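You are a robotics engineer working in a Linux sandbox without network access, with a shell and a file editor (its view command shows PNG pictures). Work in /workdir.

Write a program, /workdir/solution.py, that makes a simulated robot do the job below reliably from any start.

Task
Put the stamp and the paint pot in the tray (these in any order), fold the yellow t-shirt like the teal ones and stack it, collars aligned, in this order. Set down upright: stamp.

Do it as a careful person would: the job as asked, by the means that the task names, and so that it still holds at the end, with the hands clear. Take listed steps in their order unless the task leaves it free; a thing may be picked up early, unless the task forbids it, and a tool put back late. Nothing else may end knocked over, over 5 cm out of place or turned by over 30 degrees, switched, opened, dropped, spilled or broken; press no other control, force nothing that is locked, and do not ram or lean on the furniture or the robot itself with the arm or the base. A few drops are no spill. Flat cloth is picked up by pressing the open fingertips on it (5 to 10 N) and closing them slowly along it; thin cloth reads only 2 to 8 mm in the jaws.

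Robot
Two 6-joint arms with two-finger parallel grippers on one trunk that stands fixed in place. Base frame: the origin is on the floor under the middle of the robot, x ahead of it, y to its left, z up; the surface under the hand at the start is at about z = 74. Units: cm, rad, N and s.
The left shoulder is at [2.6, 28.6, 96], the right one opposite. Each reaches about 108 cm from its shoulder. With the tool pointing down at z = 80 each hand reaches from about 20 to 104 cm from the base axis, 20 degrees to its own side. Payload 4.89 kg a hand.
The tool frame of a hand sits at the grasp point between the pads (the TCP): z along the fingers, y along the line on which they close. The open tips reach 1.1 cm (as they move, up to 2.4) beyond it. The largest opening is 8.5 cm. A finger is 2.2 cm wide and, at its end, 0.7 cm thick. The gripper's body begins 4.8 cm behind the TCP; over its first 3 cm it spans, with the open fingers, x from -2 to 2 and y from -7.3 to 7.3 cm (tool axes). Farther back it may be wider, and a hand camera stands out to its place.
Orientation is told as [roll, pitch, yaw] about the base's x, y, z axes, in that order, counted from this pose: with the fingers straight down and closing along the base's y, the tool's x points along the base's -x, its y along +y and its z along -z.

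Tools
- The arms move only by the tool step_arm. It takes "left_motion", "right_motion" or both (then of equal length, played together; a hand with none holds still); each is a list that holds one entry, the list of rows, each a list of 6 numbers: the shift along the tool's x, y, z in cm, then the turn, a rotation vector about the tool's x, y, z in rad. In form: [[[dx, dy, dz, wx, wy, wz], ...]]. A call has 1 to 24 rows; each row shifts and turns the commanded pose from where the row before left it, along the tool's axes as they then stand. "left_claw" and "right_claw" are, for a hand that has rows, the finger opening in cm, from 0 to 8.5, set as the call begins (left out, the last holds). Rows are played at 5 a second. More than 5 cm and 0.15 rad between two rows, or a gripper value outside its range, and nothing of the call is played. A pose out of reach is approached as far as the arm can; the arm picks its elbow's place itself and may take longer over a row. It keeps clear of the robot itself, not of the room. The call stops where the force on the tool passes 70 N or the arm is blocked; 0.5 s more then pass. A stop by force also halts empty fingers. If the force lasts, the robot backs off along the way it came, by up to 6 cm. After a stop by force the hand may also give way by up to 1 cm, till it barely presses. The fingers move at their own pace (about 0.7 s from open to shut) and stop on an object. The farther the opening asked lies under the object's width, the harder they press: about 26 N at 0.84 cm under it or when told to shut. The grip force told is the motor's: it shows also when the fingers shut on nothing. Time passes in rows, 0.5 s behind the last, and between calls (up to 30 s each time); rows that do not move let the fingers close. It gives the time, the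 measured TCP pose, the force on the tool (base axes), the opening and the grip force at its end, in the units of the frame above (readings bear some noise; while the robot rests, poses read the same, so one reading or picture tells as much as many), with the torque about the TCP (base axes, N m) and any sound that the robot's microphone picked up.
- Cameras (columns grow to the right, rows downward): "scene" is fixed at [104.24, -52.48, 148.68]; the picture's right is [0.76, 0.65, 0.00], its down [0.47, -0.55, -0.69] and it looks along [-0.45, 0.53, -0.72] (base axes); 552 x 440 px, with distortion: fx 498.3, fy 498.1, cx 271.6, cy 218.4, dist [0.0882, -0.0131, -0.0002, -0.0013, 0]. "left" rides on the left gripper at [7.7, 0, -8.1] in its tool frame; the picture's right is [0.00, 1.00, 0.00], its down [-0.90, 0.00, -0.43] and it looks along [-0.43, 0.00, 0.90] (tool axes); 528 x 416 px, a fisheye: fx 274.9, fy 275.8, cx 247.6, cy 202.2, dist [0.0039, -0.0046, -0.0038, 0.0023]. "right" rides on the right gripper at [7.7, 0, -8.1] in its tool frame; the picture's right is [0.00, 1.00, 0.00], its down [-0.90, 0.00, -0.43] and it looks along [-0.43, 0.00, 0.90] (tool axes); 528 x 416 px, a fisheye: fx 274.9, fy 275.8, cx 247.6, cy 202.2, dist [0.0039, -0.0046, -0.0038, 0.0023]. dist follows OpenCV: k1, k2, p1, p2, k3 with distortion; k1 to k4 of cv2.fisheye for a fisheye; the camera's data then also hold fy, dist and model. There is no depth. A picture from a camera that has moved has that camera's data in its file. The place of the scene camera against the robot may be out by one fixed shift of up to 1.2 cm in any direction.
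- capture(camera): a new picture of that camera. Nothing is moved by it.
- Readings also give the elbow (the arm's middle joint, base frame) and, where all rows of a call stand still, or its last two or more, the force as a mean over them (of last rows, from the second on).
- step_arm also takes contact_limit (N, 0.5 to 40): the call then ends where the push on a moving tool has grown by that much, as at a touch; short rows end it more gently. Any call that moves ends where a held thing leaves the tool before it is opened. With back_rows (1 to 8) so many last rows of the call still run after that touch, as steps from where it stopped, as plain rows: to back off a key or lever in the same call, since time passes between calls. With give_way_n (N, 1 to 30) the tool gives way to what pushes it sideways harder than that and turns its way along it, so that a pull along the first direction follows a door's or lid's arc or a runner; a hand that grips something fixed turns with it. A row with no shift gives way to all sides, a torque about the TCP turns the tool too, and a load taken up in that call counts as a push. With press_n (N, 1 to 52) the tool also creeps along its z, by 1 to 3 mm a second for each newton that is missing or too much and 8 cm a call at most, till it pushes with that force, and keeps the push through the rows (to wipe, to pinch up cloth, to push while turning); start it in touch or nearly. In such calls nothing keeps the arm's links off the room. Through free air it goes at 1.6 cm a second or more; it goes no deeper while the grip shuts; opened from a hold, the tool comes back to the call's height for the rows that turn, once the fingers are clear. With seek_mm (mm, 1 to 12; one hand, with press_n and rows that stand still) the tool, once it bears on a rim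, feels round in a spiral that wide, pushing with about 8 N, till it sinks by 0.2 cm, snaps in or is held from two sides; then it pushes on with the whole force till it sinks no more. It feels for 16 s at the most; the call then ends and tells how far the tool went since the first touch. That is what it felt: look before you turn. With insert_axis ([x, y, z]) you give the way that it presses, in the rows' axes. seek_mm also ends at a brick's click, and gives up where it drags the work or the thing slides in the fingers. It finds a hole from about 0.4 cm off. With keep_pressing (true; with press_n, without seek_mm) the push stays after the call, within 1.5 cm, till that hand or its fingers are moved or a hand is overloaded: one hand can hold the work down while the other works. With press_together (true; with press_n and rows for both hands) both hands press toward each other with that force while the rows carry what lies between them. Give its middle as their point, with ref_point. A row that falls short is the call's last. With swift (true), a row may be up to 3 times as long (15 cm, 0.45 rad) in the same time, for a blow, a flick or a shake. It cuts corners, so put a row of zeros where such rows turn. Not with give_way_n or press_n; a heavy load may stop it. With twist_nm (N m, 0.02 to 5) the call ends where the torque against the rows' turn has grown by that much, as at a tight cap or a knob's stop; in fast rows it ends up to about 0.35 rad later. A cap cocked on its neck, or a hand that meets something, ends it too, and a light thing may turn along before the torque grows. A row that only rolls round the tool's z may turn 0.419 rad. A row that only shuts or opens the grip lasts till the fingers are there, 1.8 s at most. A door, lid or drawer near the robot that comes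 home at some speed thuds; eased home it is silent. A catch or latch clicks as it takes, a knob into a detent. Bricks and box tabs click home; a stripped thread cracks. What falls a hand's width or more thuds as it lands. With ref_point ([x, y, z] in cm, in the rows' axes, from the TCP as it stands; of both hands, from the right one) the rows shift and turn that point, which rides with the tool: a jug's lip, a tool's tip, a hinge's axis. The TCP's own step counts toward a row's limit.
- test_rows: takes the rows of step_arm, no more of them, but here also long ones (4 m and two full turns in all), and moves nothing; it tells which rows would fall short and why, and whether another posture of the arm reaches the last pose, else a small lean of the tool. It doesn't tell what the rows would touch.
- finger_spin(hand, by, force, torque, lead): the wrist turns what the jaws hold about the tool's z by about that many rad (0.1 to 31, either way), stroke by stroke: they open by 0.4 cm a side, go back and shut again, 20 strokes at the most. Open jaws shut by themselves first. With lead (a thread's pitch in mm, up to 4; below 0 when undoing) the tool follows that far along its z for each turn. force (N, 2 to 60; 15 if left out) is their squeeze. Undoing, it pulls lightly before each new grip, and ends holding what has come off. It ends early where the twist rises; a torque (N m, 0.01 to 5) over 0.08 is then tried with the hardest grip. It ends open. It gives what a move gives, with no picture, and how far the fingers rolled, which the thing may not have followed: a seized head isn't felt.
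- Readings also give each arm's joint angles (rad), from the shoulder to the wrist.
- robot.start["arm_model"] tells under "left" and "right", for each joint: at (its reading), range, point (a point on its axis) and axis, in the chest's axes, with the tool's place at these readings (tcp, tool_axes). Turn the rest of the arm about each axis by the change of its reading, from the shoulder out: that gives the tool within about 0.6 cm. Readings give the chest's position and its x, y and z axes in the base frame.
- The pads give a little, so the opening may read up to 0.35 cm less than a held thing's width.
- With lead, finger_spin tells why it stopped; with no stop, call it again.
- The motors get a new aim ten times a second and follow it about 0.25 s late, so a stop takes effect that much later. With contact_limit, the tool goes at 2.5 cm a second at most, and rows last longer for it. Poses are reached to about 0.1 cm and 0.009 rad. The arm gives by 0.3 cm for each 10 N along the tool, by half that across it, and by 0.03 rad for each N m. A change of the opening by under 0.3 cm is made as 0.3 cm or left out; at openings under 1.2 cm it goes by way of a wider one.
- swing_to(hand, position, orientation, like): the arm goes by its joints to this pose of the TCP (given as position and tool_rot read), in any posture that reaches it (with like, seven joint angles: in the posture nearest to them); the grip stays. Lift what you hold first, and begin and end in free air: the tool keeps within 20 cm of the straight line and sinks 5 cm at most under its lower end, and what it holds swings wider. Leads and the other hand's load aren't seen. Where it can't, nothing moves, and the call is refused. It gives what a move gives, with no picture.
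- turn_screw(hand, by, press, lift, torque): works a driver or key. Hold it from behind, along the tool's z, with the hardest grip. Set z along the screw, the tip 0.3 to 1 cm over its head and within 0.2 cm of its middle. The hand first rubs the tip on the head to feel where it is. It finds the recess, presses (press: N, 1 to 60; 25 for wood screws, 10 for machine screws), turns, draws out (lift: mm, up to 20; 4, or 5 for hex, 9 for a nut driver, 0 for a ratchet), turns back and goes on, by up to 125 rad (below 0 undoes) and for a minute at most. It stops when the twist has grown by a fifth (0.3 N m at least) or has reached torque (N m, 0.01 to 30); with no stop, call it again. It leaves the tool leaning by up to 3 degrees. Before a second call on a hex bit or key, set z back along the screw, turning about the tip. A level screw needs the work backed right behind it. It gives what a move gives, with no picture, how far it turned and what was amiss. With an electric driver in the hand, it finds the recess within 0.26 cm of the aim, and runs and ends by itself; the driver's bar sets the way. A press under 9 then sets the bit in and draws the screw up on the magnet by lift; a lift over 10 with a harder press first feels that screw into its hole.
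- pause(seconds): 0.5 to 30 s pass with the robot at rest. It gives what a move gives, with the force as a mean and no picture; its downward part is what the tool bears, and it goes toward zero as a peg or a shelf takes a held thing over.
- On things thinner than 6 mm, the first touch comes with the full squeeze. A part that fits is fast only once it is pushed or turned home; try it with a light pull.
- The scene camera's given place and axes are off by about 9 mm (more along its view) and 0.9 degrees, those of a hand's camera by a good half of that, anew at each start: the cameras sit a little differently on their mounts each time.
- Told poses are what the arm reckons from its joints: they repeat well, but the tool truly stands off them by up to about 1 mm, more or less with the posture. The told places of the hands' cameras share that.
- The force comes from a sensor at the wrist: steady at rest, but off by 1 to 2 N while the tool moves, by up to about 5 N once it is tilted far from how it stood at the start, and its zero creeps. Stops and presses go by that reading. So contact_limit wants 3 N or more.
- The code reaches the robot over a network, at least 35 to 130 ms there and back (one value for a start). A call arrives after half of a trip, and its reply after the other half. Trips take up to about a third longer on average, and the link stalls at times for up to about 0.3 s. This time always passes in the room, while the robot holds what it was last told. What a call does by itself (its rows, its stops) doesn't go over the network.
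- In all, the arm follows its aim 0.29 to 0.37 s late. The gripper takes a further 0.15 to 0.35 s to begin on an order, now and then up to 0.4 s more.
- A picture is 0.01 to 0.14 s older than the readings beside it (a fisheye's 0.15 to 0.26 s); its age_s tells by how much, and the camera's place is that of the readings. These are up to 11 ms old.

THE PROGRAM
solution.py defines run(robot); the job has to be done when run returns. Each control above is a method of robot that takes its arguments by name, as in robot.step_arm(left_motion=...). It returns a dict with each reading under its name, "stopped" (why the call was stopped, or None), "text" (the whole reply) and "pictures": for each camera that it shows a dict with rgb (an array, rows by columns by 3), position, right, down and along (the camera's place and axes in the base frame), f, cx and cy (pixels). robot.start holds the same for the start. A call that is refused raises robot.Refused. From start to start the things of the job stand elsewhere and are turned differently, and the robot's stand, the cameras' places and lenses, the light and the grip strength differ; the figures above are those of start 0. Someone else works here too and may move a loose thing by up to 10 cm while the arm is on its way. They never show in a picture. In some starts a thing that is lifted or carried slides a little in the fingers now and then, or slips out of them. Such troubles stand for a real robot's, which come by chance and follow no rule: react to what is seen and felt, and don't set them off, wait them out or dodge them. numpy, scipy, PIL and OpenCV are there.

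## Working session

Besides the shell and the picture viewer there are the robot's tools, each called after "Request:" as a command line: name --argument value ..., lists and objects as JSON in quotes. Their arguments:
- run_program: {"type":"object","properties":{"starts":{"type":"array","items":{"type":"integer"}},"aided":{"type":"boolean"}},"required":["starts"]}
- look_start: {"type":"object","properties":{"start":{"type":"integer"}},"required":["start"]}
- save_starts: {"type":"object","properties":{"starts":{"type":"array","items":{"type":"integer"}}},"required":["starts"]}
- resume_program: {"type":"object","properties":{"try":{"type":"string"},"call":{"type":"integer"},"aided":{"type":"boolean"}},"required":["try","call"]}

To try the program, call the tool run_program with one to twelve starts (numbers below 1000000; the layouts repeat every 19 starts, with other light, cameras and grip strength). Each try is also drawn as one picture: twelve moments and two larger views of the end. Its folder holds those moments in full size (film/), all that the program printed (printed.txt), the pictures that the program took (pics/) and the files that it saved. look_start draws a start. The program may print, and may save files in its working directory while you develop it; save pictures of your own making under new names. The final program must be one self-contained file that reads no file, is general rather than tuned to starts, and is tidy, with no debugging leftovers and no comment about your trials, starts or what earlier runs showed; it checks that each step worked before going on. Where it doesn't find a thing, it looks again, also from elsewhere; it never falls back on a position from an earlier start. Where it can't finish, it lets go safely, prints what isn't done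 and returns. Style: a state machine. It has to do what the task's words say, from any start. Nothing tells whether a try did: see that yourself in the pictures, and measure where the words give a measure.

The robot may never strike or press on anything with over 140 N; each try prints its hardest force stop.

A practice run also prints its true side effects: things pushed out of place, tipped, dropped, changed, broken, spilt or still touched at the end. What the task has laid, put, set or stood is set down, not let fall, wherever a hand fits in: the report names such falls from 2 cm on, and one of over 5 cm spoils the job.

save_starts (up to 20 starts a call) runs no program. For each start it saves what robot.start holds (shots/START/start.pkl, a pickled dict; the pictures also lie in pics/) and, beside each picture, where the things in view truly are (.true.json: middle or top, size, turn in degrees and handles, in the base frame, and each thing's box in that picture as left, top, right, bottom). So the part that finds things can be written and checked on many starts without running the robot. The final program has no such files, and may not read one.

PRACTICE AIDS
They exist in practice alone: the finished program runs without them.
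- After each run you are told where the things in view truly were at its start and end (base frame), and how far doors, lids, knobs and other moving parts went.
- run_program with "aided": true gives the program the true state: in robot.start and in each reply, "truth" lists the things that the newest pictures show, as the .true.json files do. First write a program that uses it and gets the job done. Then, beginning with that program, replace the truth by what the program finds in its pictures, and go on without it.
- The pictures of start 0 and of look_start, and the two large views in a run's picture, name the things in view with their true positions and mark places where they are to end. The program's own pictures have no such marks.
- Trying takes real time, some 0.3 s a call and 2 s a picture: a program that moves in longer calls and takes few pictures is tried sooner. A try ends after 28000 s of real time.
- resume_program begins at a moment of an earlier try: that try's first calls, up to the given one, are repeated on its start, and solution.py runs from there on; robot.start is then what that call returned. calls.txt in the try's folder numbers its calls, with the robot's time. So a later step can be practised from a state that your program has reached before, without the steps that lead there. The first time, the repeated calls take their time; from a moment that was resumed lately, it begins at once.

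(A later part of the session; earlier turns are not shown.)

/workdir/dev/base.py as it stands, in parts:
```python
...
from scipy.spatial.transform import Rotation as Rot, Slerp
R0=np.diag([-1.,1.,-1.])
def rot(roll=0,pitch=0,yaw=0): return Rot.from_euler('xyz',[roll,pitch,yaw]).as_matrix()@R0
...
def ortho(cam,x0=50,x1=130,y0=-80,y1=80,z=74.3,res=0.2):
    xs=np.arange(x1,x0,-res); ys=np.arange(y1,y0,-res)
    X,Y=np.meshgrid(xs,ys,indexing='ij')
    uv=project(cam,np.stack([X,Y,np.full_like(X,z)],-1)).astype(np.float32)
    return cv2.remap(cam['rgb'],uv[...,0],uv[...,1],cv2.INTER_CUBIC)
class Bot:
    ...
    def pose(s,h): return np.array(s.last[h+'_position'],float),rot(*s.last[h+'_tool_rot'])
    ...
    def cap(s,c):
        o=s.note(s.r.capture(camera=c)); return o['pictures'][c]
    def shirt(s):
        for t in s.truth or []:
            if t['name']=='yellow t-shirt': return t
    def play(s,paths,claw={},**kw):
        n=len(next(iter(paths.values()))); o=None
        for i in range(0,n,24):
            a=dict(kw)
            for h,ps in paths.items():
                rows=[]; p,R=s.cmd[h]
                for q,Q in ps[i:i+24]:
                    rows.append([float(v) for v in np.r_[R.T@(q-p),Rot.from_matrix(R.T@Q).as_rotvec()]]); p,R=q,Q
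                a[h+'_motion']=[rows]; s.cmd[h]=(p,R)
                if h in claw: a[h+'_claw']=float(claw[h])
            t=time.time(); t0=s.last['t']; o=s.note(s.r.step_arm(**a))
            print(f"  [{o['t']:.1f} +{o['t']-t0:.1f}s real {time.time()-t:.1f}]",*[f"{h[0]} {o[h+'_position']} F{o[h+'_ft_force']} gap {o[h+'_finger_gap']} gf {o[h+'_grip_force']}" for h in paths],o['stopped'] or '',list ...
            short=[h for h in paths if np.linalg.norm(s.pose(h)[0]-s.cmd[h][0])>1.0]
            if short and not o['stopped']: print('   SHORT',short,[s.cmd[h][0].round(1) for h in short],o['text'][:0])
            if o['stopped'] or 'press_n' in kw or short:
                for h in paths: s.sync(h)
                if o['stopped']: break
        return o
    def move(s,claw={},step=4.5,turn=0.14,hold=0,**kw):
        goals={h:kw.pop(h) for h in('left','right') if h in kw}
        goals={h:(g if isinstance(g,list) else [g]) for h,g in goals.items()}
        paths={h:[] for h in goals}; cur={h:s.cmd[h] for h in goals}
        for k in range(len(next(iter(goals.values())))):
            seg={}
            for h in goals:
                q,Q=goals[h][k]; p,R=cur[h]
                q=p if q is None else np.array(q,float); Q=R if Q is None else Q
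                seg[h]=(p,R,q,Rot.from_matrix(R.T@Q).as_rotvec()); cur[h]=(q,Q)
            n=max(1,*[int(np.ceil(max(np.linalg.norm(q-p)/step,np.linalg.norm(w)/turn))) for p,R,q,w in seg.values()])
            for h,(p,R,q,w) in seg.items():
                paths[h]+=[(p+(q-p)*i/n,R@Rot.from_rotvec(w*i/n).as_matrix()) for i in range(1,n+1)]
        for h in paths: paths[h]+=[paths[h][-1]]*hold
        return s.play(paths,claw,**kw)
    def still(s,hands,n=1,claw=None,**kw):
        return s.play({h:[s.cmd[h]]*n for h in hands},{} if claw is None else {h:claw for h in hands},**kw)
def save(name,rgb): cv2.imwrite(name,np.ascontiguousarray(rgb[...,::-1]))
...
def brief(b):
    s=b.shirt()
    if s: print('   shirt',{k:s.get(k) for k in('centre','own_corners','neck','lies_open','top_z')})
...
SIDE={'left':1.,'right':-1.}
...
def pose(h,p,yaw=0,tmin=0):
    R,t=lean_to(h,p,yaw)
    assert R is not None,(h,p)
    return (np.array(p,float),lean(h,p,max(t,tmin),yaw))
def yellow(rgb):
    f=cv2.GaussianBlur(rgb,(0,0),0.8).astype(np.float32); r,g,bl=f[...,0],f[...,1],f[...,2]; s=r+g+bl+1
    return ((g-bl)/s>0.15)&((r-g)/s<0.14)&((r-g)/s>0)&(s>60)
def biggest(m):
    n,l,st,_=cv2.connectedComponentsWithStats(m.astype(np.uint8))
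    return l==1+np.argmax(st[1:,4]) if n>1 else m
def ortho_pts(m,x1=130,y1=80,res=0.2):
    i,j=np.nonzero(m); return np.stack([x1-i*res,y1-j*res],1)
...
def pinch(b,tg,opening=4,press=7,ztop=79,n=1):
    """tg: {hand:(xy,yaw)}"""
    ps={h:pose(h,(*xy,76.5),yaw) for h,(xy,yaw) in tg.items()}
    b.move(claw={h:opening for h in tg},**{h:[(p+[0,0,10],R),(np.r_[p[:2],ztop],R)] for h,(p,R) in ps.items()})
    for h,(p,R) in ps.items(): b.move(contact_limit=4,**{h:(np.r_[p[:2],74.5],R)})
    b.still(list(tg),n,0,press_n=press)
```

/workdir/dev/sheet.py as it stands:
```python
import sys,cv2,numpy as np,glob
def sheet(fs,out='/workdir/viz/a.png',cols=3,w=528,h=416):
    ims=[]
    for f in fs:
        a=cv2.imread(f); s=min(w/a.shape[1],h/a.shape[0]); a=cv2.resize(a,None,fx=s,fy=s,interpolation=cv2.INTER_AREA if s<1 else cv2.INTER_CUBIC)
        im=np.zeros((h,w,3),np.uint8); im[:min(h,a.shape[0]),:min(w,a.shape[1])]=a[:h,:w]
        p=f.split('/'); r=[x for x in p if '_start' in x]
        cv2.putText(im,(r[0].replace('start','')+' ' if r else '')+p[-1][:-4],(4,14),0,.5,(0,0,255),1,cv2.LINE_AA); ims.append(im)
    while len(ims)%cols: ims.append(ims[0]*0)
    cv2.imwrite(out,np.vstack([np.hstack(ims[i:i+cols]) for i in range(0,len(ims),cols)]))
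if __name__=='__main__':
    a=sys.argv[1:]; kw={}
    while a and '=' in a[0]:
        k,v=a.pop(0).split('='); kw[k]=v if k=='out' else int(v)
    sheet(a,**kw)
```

View /workdir/viz/a.png

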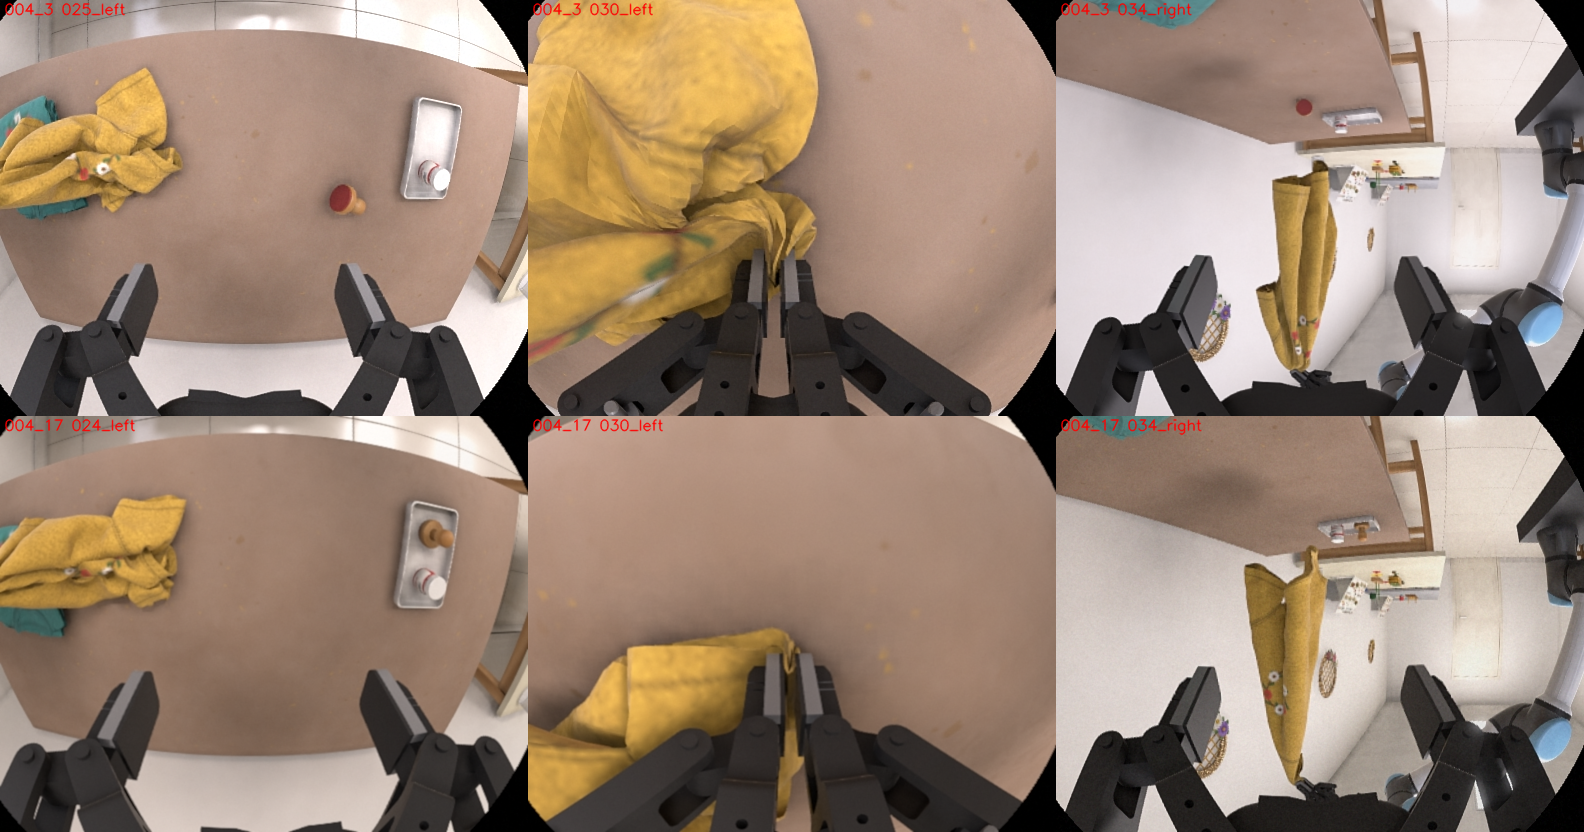

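```bash
cd /workdir; python3 - <<'E'
s=open('dev/base.py').read()
s=s.replace("R0=np.diag","import builtins\ndef print(*a):\n    with open('log.txt','a') as f: builtins.print(*a,file=f)\nR0=np.diag",1)
s=s.replace("o['stopped'] or '',list(o.get('pictures') or []))","(o['stopped'] or '')[:70])")
s=s.replace("    b.still(list(tg),n,0,press_n=press)\n","""    b.play({h:[(b.cmd[h][0]+[0.05*(i%2==0),0,0],b.cmd[h][1]) for i in range(8)] for h in tg},{h:0 for h in tg},press_n=press)
""")
s+='''
def grid(o,x1=130,y1=80,res=0.2,marks=()):
    o=o.copy()
    for x in range(50,131,10): cv2.putText(o,str(x),(0,int((x1-x)/res)+3),0,.35,(0,0,255))
    for y in range(-80,81,10): cv2.putText(o,'|'+str(y),(int((y1-y)/res)-1,10),0,.35,(0,0,255))
    for k,p in enumerate(marks): cv2.circle(o,(int((y1-p[1])/res),int((x1-p[0])/res)),3,[(255,0,0),(255,0,255),(0,0,255),(0,255,255),(0,255,0)][k%5],1)
    return o
def top(b,h,name,Y=None):
    p=b.cap(h); brief(b); s=b.shirt(); Y=round(b.pose(h)[0][1]) if Y is None else Y
    o=ortho(p,45,125,Y-45,Y+45,74.4,0.15); save(name+'.png',grid(o,125,Y+45,0.15,s['own_corners']+[s['neck']] if s else ()))
    return ortho_pts(biggest(yellow(o)),125,Y+45,0.15)
'''
open('dev/base.py','w').write(s)
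E
cat > /tmp/e.py <<'E'
def run(robot):
    b=Bot(robot); X,Y=76,6
    b.move(left=[pose('left',(X+6,Y-8,132),0,0.6),pose('left',(X-15,Y+20,98),0,0.3)],right=[pose('right',(60,Y-35,110),0,.3),pose('right',(X,Y-14,112))])
    P=top(b,'right','a1'); hold=b.pose('left')[0][:2]
    tip=P[np.argmax(np.linalg.norm(P-hold,axis=1))]; near=P[np.linalg.norm(P-tip,axis=1)<4].mean(0); print(tip,near)
    pinch(b,{'right':(near,0)},ztop=78)
    b.cap('right'); brief(b)
    b.move(left=[pose('left',(62,Y+22,105),0,.3),pose('left',(58,Y+21,122),0,.3)],right=[pose('right',(near[0],near[1],90)),pose('right',(58,Y-21,122),0,.3)])
    b.move(left=((58,Y+33,122),None),right=((58,Y-33,122),None),contact_limit=3,step=1)
    print(b.last['left_ft_force'],b.last['right_ft_force'])
    for c in('left','right','scene'): b.cap(c)
    brief(b)
    w=(b.pose('left')[0][1]-b.pose('right')[0][1])/2-1.0
    b.move(**{h:[pose(h,(x,Y+SIDE[h]*w,z),0,.3) for x,z in((46,120),(48,88),(70,84),(96,82))] for h in SIDE})
    for c in('left','right','scene'): b.cap(c)
    b.still(['right'],1,4)
    b.move(right=[pose('right',(92,Y-w,95),0,.3),pose('right',(76,Y-8,122),0,0.1)])
    top(b,'right','a2')
E
cat dev/base.py /tmp/e.py > solution.py
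```

```text
(no output)
```

Request:
resume_program --try "004_start17" --call 25 --aided true

```text
start 17: the program ran to its end; ended at 92 s after 18 calls; force stops 0; side effects: market tee is still touched; picture: runs/005_start17/film.png
truly, at the start (base frame, cm): stamp middle [74.1, 12.0, 77.1], turned 46.0 degrees; tray top [76.0, 42.0, 74.4], turned -90.0 degrees; paint pot middle [85.6, 12.4, 76.7], turned 37.0 degrees; yellow t-shirt middle [80.4, -4.4, 77.0], its own corners (two of the hem, then the upper outer ends) [[72.8, -2.0, 74.2], [79.2, -7.2, 74.5], [78.8, -12.9, 74.1], [75.4, 4.8, 74.1]], the middle of its top edge [90.2, -7.4, 74.9], 18% lying open; tray middle [76.0, 42.0, 75.1], turned -90.0 degrees; folded teal t-shirt middle [79.5, -36.1, 77.1], turned -94.0 degrees; folded teal t-shirt middle [80.4, -37.3, 75.0], turned -97.0 degrees
truly, at the end (base frame, cm): stamp middle [71.7, 42.0, 77.5], turned 46.0 degrees; tray top [76.0, 42.0, 74.4], turned -90.0 degrees; paint pot middle [80.3, 42.1, 77.1], turned 42.0 degrees; yellow t-shirt middle [87.8, 7.2, 75.0], its own corners (two of the hem, then the upper outer ends) [[65.3, 24.4, 75.4], [64.3, -8.7, 75.7], [98.8, -18.4, 74.1], [96.9, 29.9, 79.5]], the middle of its top edge [91.1, 7.4, 74.2], 76% lying open; tray middle [76.0, 42.0, 75.1], turned -90.0 degrees
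```

```bash
cd /workdir; d=$(ls -d runs/* | tail -1); cat $d/log.txt; python3 dev/sheet.py $d/a*.png $(ls $d/pics/*.png | tail -9|head -8)
```

```text
  [63.9 +4.9s real 17.9] l [61.23, 25.96, 97.9] F[-0.2, -0.3, 1.3] gap 0.43 gf 9.5 r [76.0, -7.99, 112.09] F[-0.4, -0.5, 0.7] gap 8.46 gf 0.1 
   shirt {'centre': [71.8, 14.4, 78.5], 'own_corners': [[73.8, 8.0, 76.8], [79.0, -0.9, 74.2], [88.2, 2.5, 74.1], [62.4, 26.0, 95.5]], 'neck': [73.3, 23.6, 74.1], 'lies_open': 0.32, 'top_z': 97.4}
[88.25  2.35] [86.06530769  2.92207692]
  [66.4 +2.5s real 8.8] r [86.18, 2.98, 78.14] F[-0.2, -0.2, 0.5] gap 4.06 gf 0.0 
  [68.0 +1.6s real 6.2] r [86.16, 2.93, 76.7] F[0.3, 0.2, 1.9] gap 4.06 gf 0.4 stopped in row 1 (right hand): the force on the tool changed by as muc
  [75.1 +7.1s real 36.6] r [86.27, 2.97, 76.76] F[0.7, 0.6, 7.3] gap 0.43 gf 11.5 
   shirt {'centre': [72.1, 14.2, 78.6], 'own_corners': [[73.9, 7.9, 76.7], [79.0, -0.9, 74.2], [88.7, 2.6, 74.1], [62.3, 25.9, 95.5]], 'neck': [73.7, 22.5, 74.2], 'lies_open': 0.31, 'top_z': 97.4}
  [78.9 +3.8s real 24.3] l [58.14, 27.03, 121.86] F[-0.3, -0.7, 0.6] gap 0.43 gf 9.5 r [58.23, -14.89, 121.84] F[0.0, 0.6, -0.2] gap 0.43 gf 11.1 
  [81.3 +2.4s real 14.4] l [58.17, 30.59, 121.86] F[-0.3, -3.2, 0.6] gap 0.47 gf 10.3 r [58.18, -18.42, 121.88] F[0.4, 2.3, 0.0] gap 0.39 gf 11.1 stopped in row 5 (right hand): the force on the tool changed by as muc
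[-0.3, -3.2, 0.6] [0.4, 2.3, 0.0]
   shirt {'centre': [58.7, 5.1, 109.1], 'own_corners': [[59.3, 21.0, 86.6], [56.3, -11.3, 86.4], [61.2, -18.4, 119.6], [59.3, 30.5, 119.5]], 'neck': [60.0, 5.4, 110.9], 'lies_open': 0.14, 'top_z': 121.3}
  [86.9 +5.6s real 33.7] l [95.83, 29.76, 81.88] F[-0.8, -2.0, 0.4] gap 0.43 gf 9.5 r [95.92, -17.62, 81.93] F[-0.2, 0.8, 0.1] gap 0.39 gf 10.3 
  [88.5 +1.6s real 9.9] r [95.92, -17.61, 81.94] F[-0.4, -0.1, -0.1] gap 4.02 gf 0.0 
  [91.5 +3.0s real 13.8] r [76.01, -2.01, 122.0] F[0.2, 0.0, 0.0] gap 4.02 gf 0.1 
   shirt {'centre': [87.8, 7.2, 74.9], 'own_corners': [[65.3, 24.4, 75.4], [64.3, -8.7, 75.7], [98.8, -18.4, 74.1], [96.9, 29.9, 79.5]], 'neck': [91.1, 7.4, 74.2], 'lies_open': 0.76, 'top_z': 81.4}
```

View /workdir/viz/a.png

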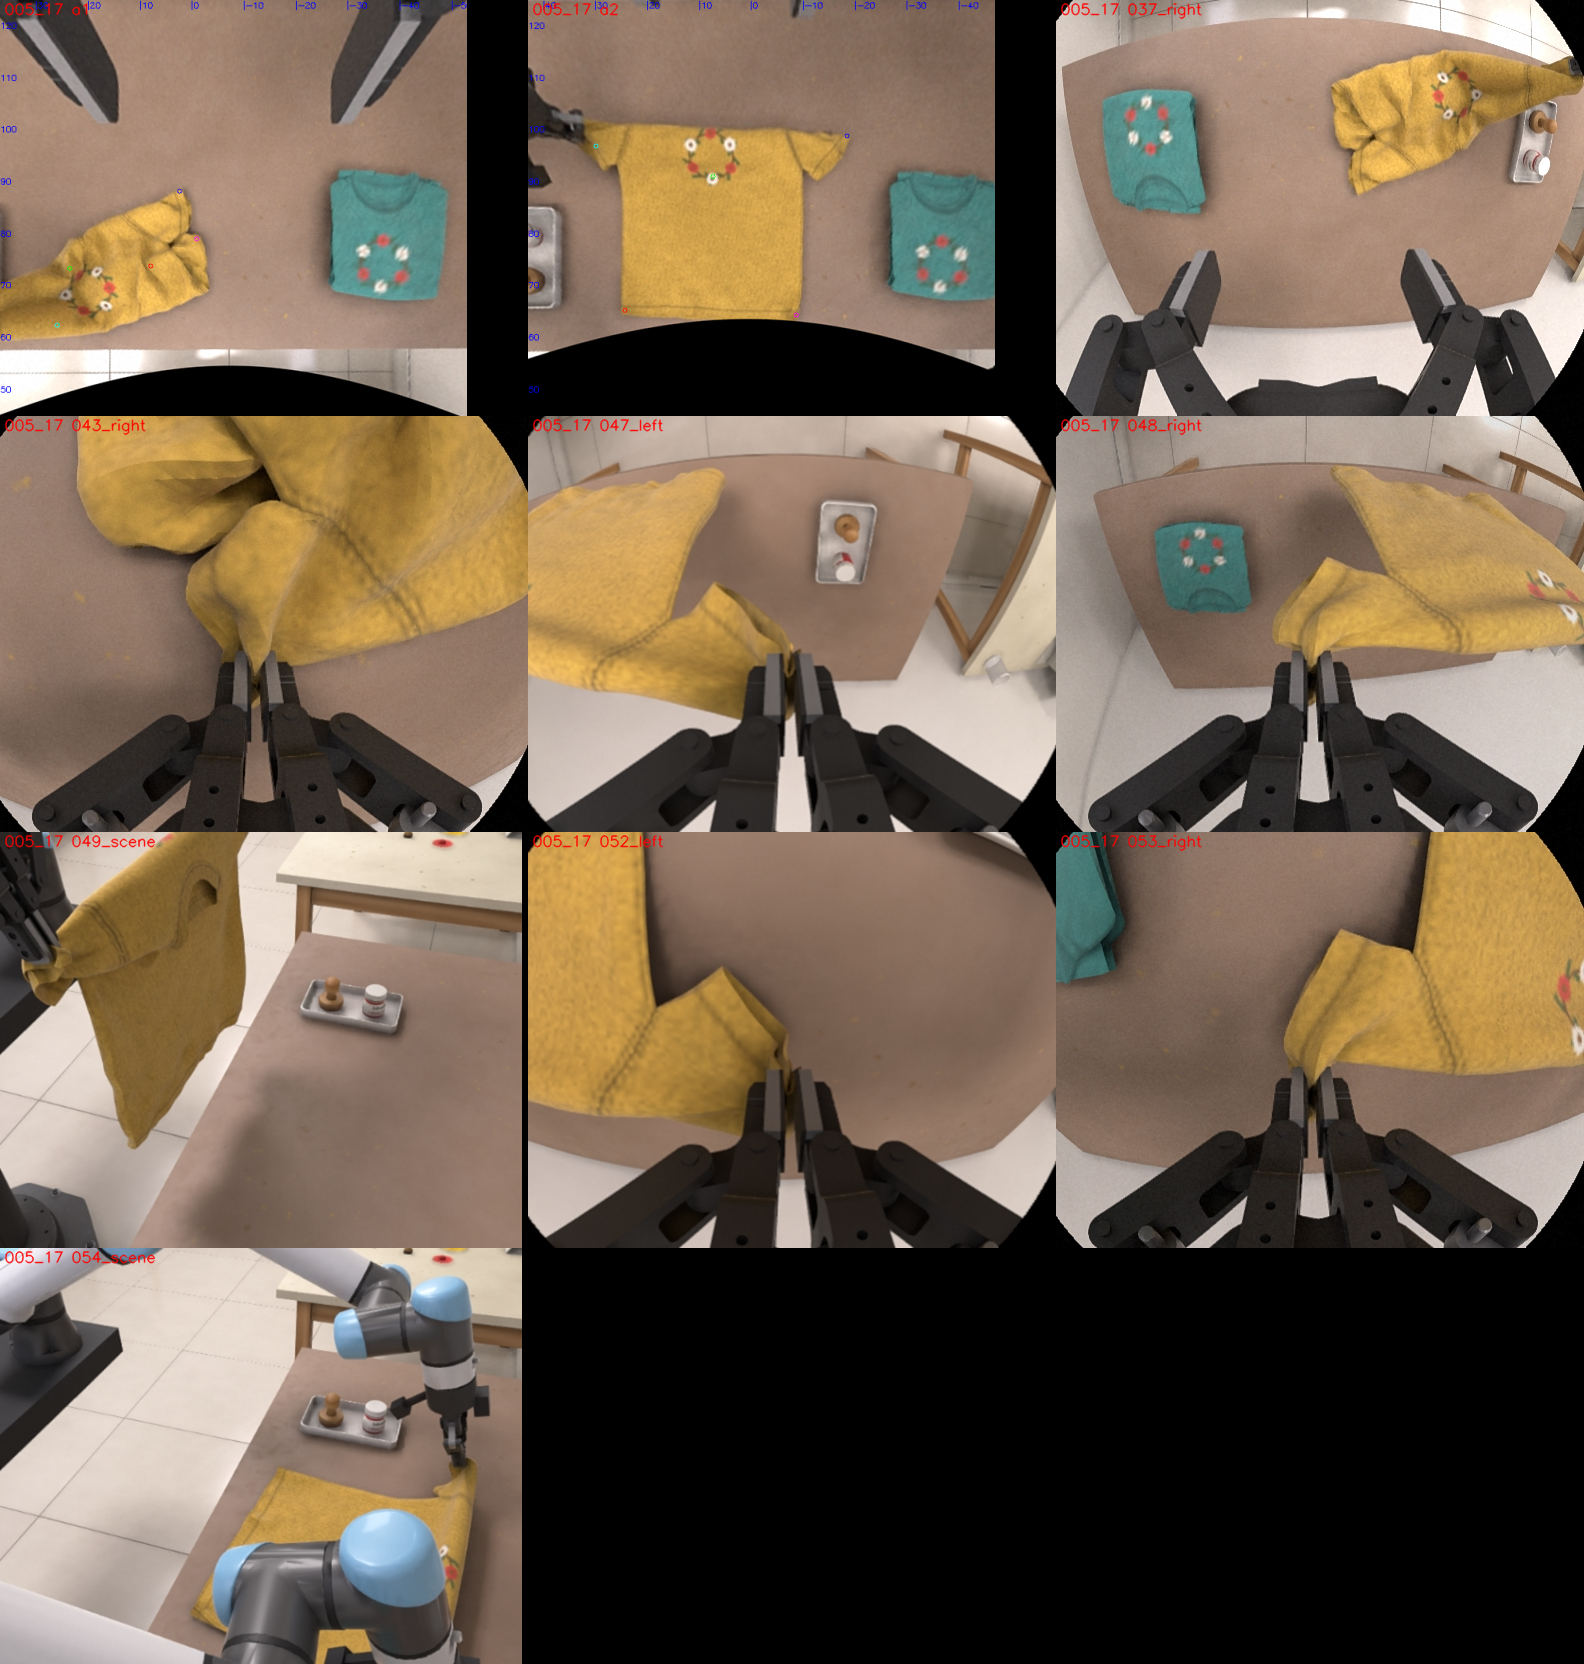

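```bash
cd /workdir; tail -2 runs/005_start17/calls.txt; python3 - <<'E'
import pickle,numpy as np,sys
sys.path.insert(0,'dev'); from base import rot
for s in range(0,19,2):
    d=pickle.load(open(f'shots/{s}/start.pkl','rb'))
    for h in ('left','right'):
        R=rot(*d[h+'_tool_rot']); c=d['pictures'][h]
        print(s,h,(R.T@(c['position']-d[h+'_position'])).round(1),(R.T@c['along']).round(2),c['f'],c['rgb'].shape,c['model'],end=' | ')
    print()
E
cat > /tmp/e.py <<'E'
def run(robot):
    b=Bot(robot); Y=7
    b.move(left=pose('left',(96,30,78.5),0,0.3))
    b.still(['left'],1,4)
    b.move(left=[pose('left',(94,28,92),0,.3),pose('left',(70,26,100))],right=pose('right',(68,-6,118)))
    P=top(b,'right','a1',Y)
    cs={h:P[np.argmax(P@[-1,SIDE[h]])] for h in SIDE}; print(cs)
    pinch(b,{h:(cs[h]+[1.8,-SIDE[h]*1.2],0) for h in SIDE},ztop=77.5)
    for c in('left','right'): b.cap(c)
    w=(b.pose('left')[0][1]-b.pose('right')[0][1])/2-0.5
    b.move(**{h:[pose(h,(x,Y+SIDE[h]*w,z),0,.3*(z>100)) for x,z in((72,100),(76,126),(60,126))] for h in SIDE})
    b.move(**{h:((60,Y+SIDE[h]*(w+5),126),None) for h in SIDE},contact_limit=3,step=1)
    for c in('left','right','scene'): b.cap(c)
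    brief(b)
    w=(b.pose('left')[0][1]-b.pose('right')[0][1])/2-0.7
    b.move(**{h:[pose(h,(x,Y+SIDE[h]*w,z),0,.3) for x,z in((46,124),(48,88),(70,83),(100,79))] for h in SIDE})
    for c in('left','right','scene'): b.cap(c)
    b.move(**{h:((101,Y+SIDE[h]*w,77),None) for h in SIDE})
    b.still(['left','right'],1,3)
    b.move(left=[pose('left',(99,Y+w,90),0,.3),pose('left',(70,Y+30,110))],right=[pose('right',(99,Y-w,90),0,.3),pose('right',(70,Y-2,122),0,0.1)])
    top(b,'right','a2',Y)
E
cat dev/base.py /tmp/e.py > solution.py
```

```text
42 91.5 s step_arm
43 91.6 s capture
0 left [ 7.7 -0.  -8.2] [-0.43 -0.    0.9 ] 274.9 (416, 528, 3) fisheye | 0 right [ 7.7 -0.1 -8.2] [-0.43 -0.    0.9 ] 274.9 (416, 528, 3) fisheye | 
2 left [ 7.7  0.1 -8.2] [-0.43 -0.    0.9 ] 274.9 (416, 528, 3) fisheye | 2 right [ 7.8  0.1 -8.2] [-0.43 -0.    0.9 ] 274.9 (416, 528, 3) fisheye | 
4 left [ 7.7  0.  -8.2] [-0.43 -0.    0.9 ] 274.9 (416, 528, 3) fisheye | 4 right [ 7.8  0.  -8.2] [-0.43 -0.    0.9 ] 274.9 (416, 528, 3) fisheye | 
6 left [ 7.7 -0.  -8.2] [-0.43 -0.    0.9 ] 274.9 (416, 528, 3) fisheye | 6 right [ 7.6 -0.  -8.2] [-0.43  0.    0.9 ] 274.9 (416, 528, 3) fisheye | 
8 left [ 7.7  0.  -8.2] [-0.43 -0.    0.9 ] 274.9 (416, 528, 3) fisheye | 8 right [ 7.7  0.1 -8.1] [-0.43  0.    0.9 ] 274.9 (416, 528, 3) fisheye | 
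10 left [ 7.7  0.  -8.2] [-0.43  0.    0.9 ] 274.9 (416, 528, 3) fisheye | 10 right [ 7.8  0.  -8.1] [-0.43  0.    0.9 ] 274.9 (416, 528, 3) fisheye | 
12 left [ 7.7 -0.1 -8.2] [-0.43  0.    0.9 ] 274.9 (416, 528, 3) fisheye | 12 right [ 7.6 -0.1 -8.2] [-0.43  0.    0.9 ] 274.9 (416, 528, 3) fisheye | 
14 left [ 7.7  0.  -8.2] [-0.43 -0.    0.9 ] 274.9 (416, 528, 3) fisheye | 14 right [ 7.8 -0.1 -8.2] [-0.43 -0.    0.9 ] 274.9 (416, 528, 3) fisheye | 
16 left [ 7.7 -0.  -8.2] [-0.43 -0.    0.9 ] 274.9 (416, 528, 3) fisheye | 16 right [ 7.6 -0.1 -8.2] [-0.43  0.    0.9 ] 274.9 (416, 528, 3) fisheye | 
18 left [ 7.7  0.  -8.2] [-0.43  0.    0.9 ] 274.9 (416, 528, 3) fisheye | 18 right [ 7.7  0.2 -8.2] [-0.43  0.    0.9 ] 274.9 (416, 528, 3) fisheye | 
```

Request:
resume_program --try "005_start17" --call 43 --aided true

```text
start 17: the program crashed; ended at 94 s after 2 calls; force stops 0; side effects: none; picture: runs/006_start17/film.png
truly, at the start (base frame, cm): stamp middle [74.1, 12.0, 77.1], turned 46.0 degrees; tray top [76.0, 42.0, 74.4], turned -90.0 degrees; paint pot middle [85.6, 12.4, 76.7], turned 37.0 degrees; yellow t-shirt middle [80.4, -4.4, 77.0], its own corners (two of the hem, then the upper outer ends) [[72.8, -2.0, 74.2], [79.2, -7.2, 74.5], [78.8, -12.9, 74.1], [75.4, 4.8, 74.1]], the middle of its top edge [90.2, -7.4, 74.9], 18% lying open; tray middle [76.0, 42.0, 75.1], turned -90.0 degrees; folded teal t-shirt middle [79.5, -36.1, 77.1], turned -94.0 degrees; folded teal t-shirt middle [80.4, -37.3, 75.0], turned -97.0 degrees
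truly, at the end (base frame, cm): stamp middle [71.7, 42.0, 77.5], turned 46.0 degrees; tray top [76.0, 42.0, 74.4], turned -90.0 degrees; paint pot middle [80.3, 42.1, 77.1], turned 42.0 degrees; yellow t-shirt middle [87.9, 7.2, 74.6], its own corners (two of the hem, then the upper outer ends) [[65.3, 24.4, 75.4], [64.3, -8.7, 75.7], [98.8, -18.4, 74.1], [99.1, 31.5, 75.0]], the middle of its top edge [91.1, 7.4, 74.2], 77% lying open; tray middle [76.0, 42.0, 75.1], turned -90.0 degrees
Traceback (most recent call last):
  File "solution.py", line 162, in run
    b.move(left=[pose('left',(94,28,92),0,.3),pose('left',(70,26,100))],right=pose('right',(68,-6,118)))
    ~~~~~~^^^^^^^^^^^^^^^^^^^^^^^^^^^^^^^^^^^^^^^^^^^^^^^^^^^^^^^^^^^^^^^^^^^^^^^^^^^^^^^^^^^^^^^^^^^^^^
  File "solution.py", line 66, in move
    q,Q=goals[h][k]; p,R=cur[h]
        ~~~~~~~~^^^
IndexError: list index out of range
```

```bash
cd /workdir; d=$(ls -d runs/* | tail -1); cat $d/log.txt; python3 dev/sheet.py $d/a*.png $(ls $d/pics/*.png | tail -9|head -7)
```

```text
  [92.6 +1.0s real 5.1] l [96.05, 29.97, 78.49] F[-0.4, -0.5, 0.7] gap 0.43 gf 9.4 
  [94.1 +1.5s real 5.9] l [96.03, 29.97, 78.51] F[-0.2, -0.7, 1.1] gap 4.06 gf 0.0 [ WARN:0@0.020] global loadsave.cpp:275 findDecoder imread_('runs/006_start17/a*.png'): can't open/read file: check file path/integrity
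Traceback (most recent call last):
  File "/workdir/dev/sheet.py", line 15, in <module>
    sheet(a,**kw)
    ~~~~~^^^^^^^^
  File "/workdir/dev/sheet.py", line 5, in sheet
    a=cv2.imread(f); s=min(w/a.shape[1],h/a.shape[0]); a=cv2.resize(a,None,fx=s,fy=s,interpolation=cv2.INTER_AREA if s<1 else cv2.INTER_CUBIC)
                             ^^^^^^^
AttributeError: 'NoneType' object has no attribute 'shape'
```

View /workdir/viz/a.png

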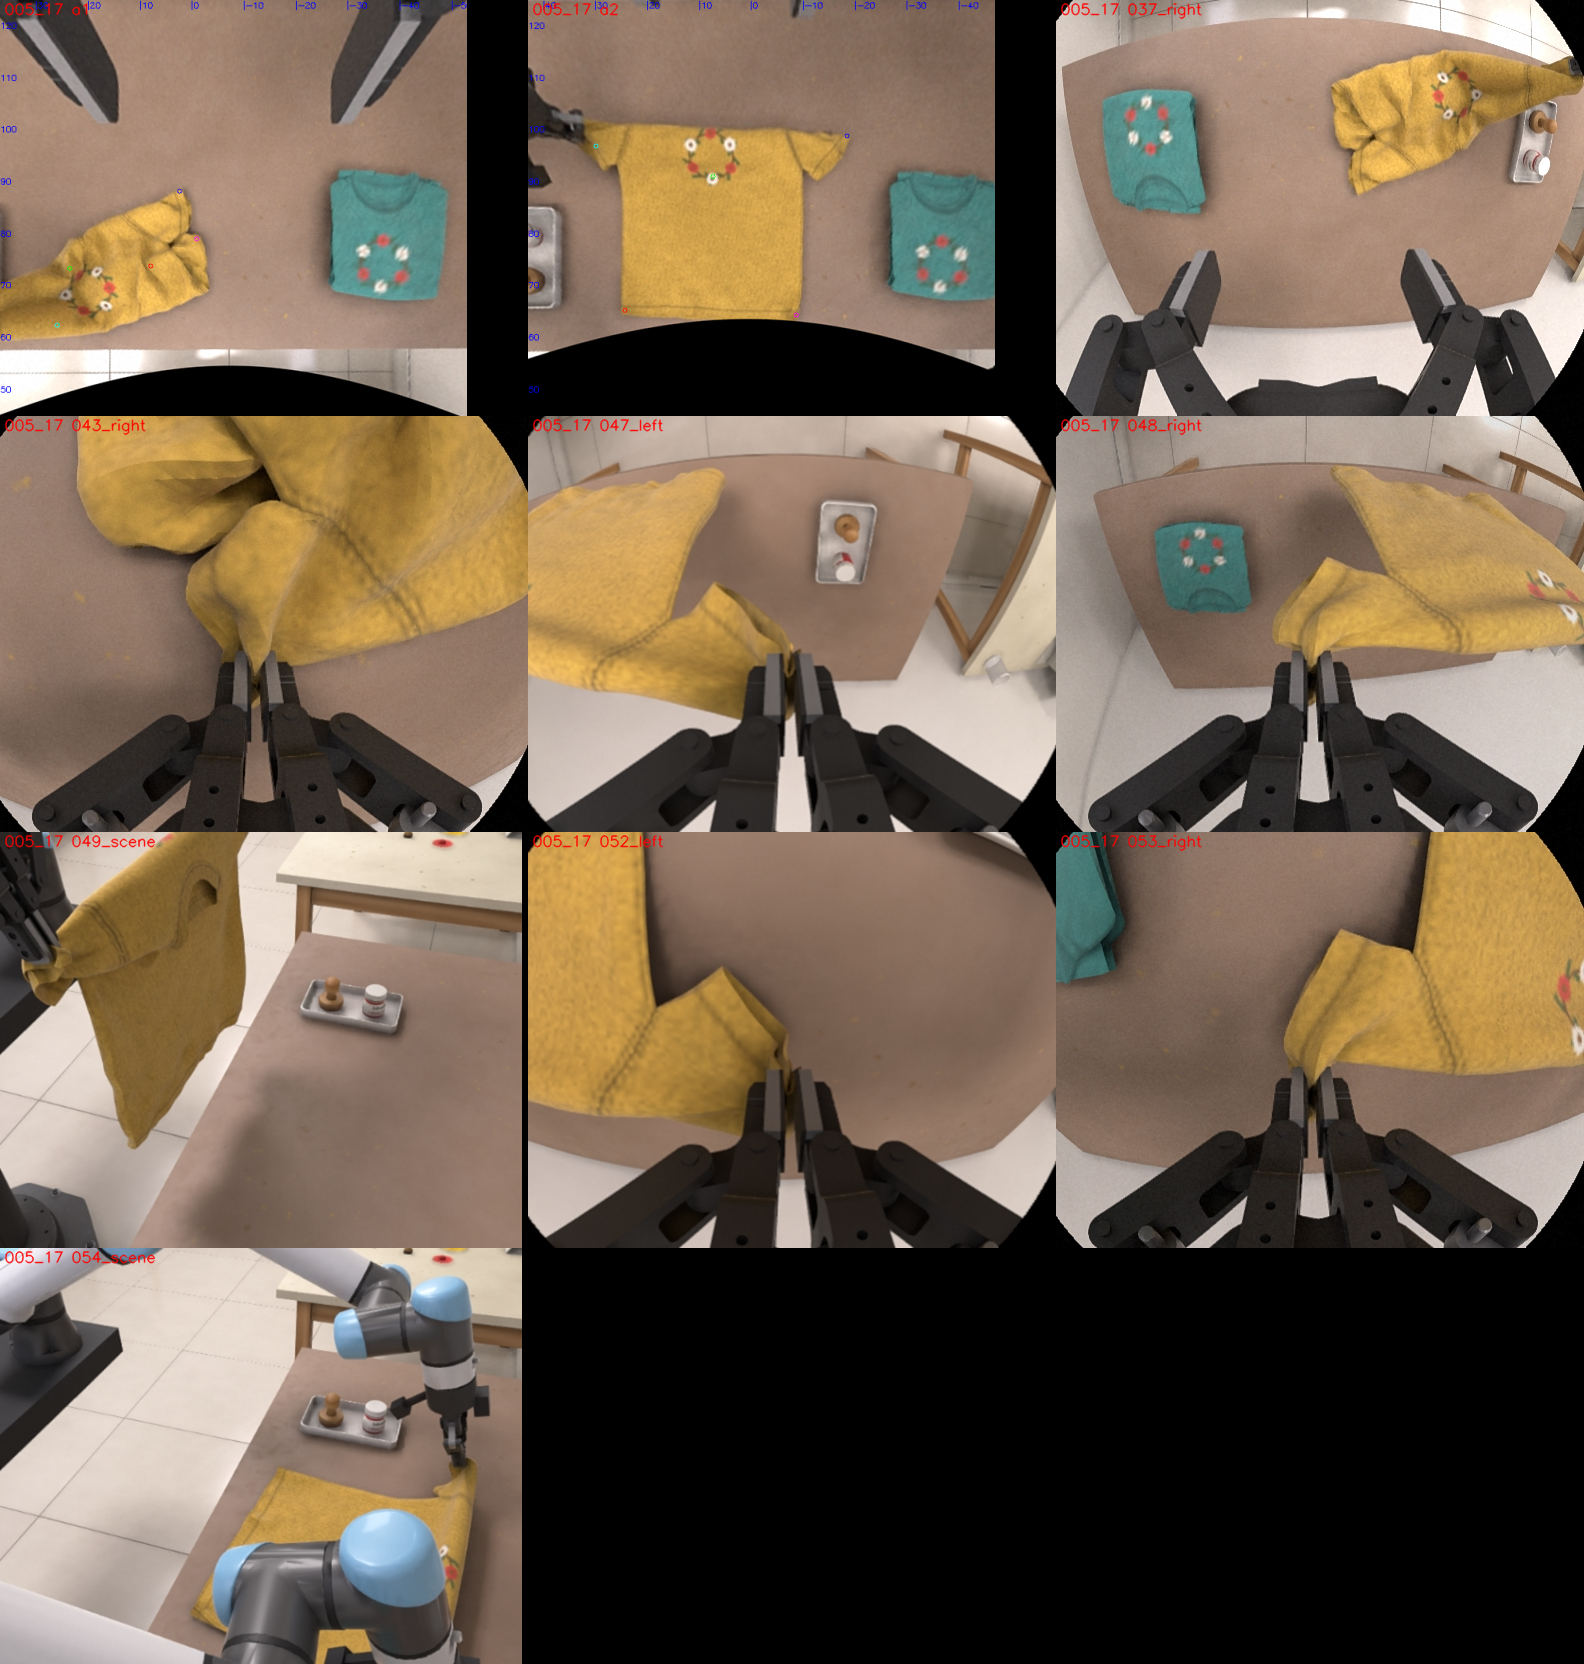

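```bash
cd /workdir; sed -i 's/for k in range(len(next(iter(goals.values())))):/for k in range(max(map(len,goals.values()))):/; s/q,Q=goals\[h\]\[k\]; p,R=cur\[h\]/q,Q=goals[h][min(k,len(goals[h])-1)]; p,R=cur[h]/' dev/base.py; rm viz/a.png; cat dev/base.py /tmp/e.py > solution.py
```

```text
(no output)
```

Request:
resume_program --try "005_start17" --call 43 --aided true

```text
start 17: the program ran to its end; ended at 131 s after 24 calls; force stops 0; side effects: none; picture: runs/007_start17/film.png
truly, at the start (base frame, cm): stamp middle [74.1, 12.0, 77.1], turned 46.0 degrees; tray top [76.0, 42.0, 74.4], turned -90.0 degrees; paint pot middle [85.6, 12.4, 76.7], turned 37.0 degrees; yellow t-shirt middle [80.4, -4.4, 77.0], its own corners (two of the hem, then the upper outer ends) [[72.8, -2.0, 74.2], [79.2, -7.2, 74.5], [78.8, -12.9, 74.1], [75.4, 4.8, 74.1]], the middle of its top edge [90.2, -7.4, 74.9], 18% lying open; tray middle [76.0, 42.0, 75.1], turned -90.0 degrees; folded teal t-shirt middle [79.5, -36.1, 77.1], turned -94.0 degrees; folded teal t-shirt middle [80.4, -37.3, 75.0], turned -97.0 degrees
truly, at the end (base frame, cm): stamp middle [71.7, 42.0, 77.5], turned 46.0 degrees; tray top [76.0, 42.0, 74.4], turned -90.0 degrees; paint pot middle [80.3, 42.1, 77.1], turned 42.0 degrees; yellow t-shirt middle [82.7, 7.0, 74.4], its own corners (two of the hem, then the upper outer ends) [[100.0, 22.6, 76.4], [100.1, -9.2, 76.0], [70.7, -10.1, 76.9], [71.4, 24.9, 75.9]], the middle of its top edge [61.2, 7.8, 74.2], 84% lying open; tray middle [76.0, 42.0, 75.1], turned -90.0 degrees
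```

```bash
cd /workdir; d=$(ls -d runs/* | tail -1); cat $d/log.txt; python3 dev/sheet.py w=440 h=350 $d/a*.png $(ls $d/pics/*.png | tail -9|head -7)
```

```text
  [92.6 +1.0s real 5.3] l [96.08, 29.99, 78.5] F[-0.4, -0.5, 0.7] gap 0.43 gf 8.8 
  [94.1 +1.5s real 5.7] l [96.06, 29.99, 78.52] F[-0.2, -0.7, 1.1] gap 4.06 gf 0.0 
  [96.7 +2.6s real 3.0] l [70.02, 25.89, 100.0] F[0.0, -0.1, 0.3] gap 4.06 gf 0.0 r [68.12, -5.94, 118.03] F[0.1, 0.0, 0.1] gap 4.02 gf 0.1 
   shirt {'centre': [87.9, 7.2, 74.6], 'own_corners': [[65.3, 24.4, 75.4], [64.3, -8.7, 75.7], [98.8, -18.4, 74.1], [99.1, 31.5, 74.9]], 'neck': [91.1, 7.4, 74.2], 'lies_open': 0.77, 'top_z': 76.8}
{'left': array([65. , 24.7]), 'right': array([63.8, -8.6])}
  [99.6 +2.9s real 2.5] l [66.81, 23.36, 77.56] F[0.0, -0.3, 0.5] gap 4.06 gf 0.1 r [65.51, -7.31, 77.61] F[0.1, 0.1, 0.4] gap 4.02 gf 0.1 
  [101.0 +1.4s real 5.3] l [66.88, 23.39, 76.48] F[-0.3, 0.0, 2.6] gap 4.06 gf 0.5 stopped in row 1 (left hand): the force on the tool changed by as much
  [102.5 +1.5s real 5.6] r [65.58, -7.32, 76.48] F[-0.4, -0.2, 2.2] gap 4.02 gf 0.1 stopped in row 1 (right hand): the force on the tool changed by as muc
  [109.6 +7.1s real 33.9] l [66.95, 23.31, 76.64] F[-0.4, -2.7, 7.2] gap 0.31 gf 35.7 r [65.59, -7.2, 76.62] F[0.9, 2.9, 6.4] gap 0.43 gf 10.4 
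  [114.4 +4.8s real 21.1] l [60.16, 21.61, 125.64] F[-0.6, -0.3, 0.6] gap 0.31 gf 35.3 r [60.31, -7.7, 125.61] F[0.2, 0.0, 0.0] gap 0.43 gf 9.7 
  [115.8 +1.4s real 5.6] l [60.1, 22.6, 125.56] F[-0.2, -3.0, 0.7] gap 0.31 gf 36.0 r [60.32, -8.66, 125.74] F[0.3, 2.3, -0.3] gap 0.43 gf 9.5 stopped in row 2 (left hand): the force on the tool changed by as much
   shirt {'centre': [63.0, 7.1, 102.3], 'own_corners': [[59.0, 22.5, 123.9], [59.8, -8.7, 124.7], [57.2, -9.9, 87.9], [60.0, 22.9, 88.6]], 'neck': [63.1, 7.7, 80.4], 'lies_open': 0.14, 'top_z': 125.8}
  [122.3 +6.5s real 32.1] l [91.21, 21.94, 80.37] F[-0.2, -1.0, 0.5] gap 0.31 gf 35.9 r [91.11, -7.78, 79.97] F[0.0, 0.4, -0.1] gap 0.43 gf 9.3 
  [123.5 +1.2s real 7.7] l [99.85, 21.96, 79.13] F[-0.1, -1.3, 0.7] gap 0.31 gf 35.9 r [99.65, -7.75, 78.74] F[-0.2, 0.3, 0.7] gap 0.43 gf 10.1 
  [125.4 +1.9s real 8.9] l [100.85, 21.86, 77.15] F[-0.7, -0.8, 2.5] gap 0.31 gf 35.8 r [100.58, -7.77, 76.95] F[0.0, 0.5, 3.5] gap 0.43 gf 9.8 
  [126.8 +1.4s real 7.4] l [100.82, 21.88, 77.05] F[-0.4, -0.3, 1.6] gap 3.0 gf 0.1 r [100.55, -7.74, 76.89] F[0.4, 0.7, 3.1] gap 3.0 gf 0.0 
  [131.0 +4.2s real 7.0] l [69.93, 36.97, 110.07] F[0.3, 0.0, -0.2] gap 3.0 gf 0.0 r [69.8, 5.03, 121.93] F[0.2, 0.0, 0.1] gap 3.04 gf 0.1 
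   shirt {'centre': [82.7, 7.0, 74.4], 'own_corners': [[100.0, 22.6, 76.4], [100.1, -9.2, 76.0], [70.7, -10.1, 76.9], [71.4, 24.9, 75.9]], 'neck': [61.2, 7.8, 74.2], 'lies_open': 0.84, 'top_z': 77.0}
```

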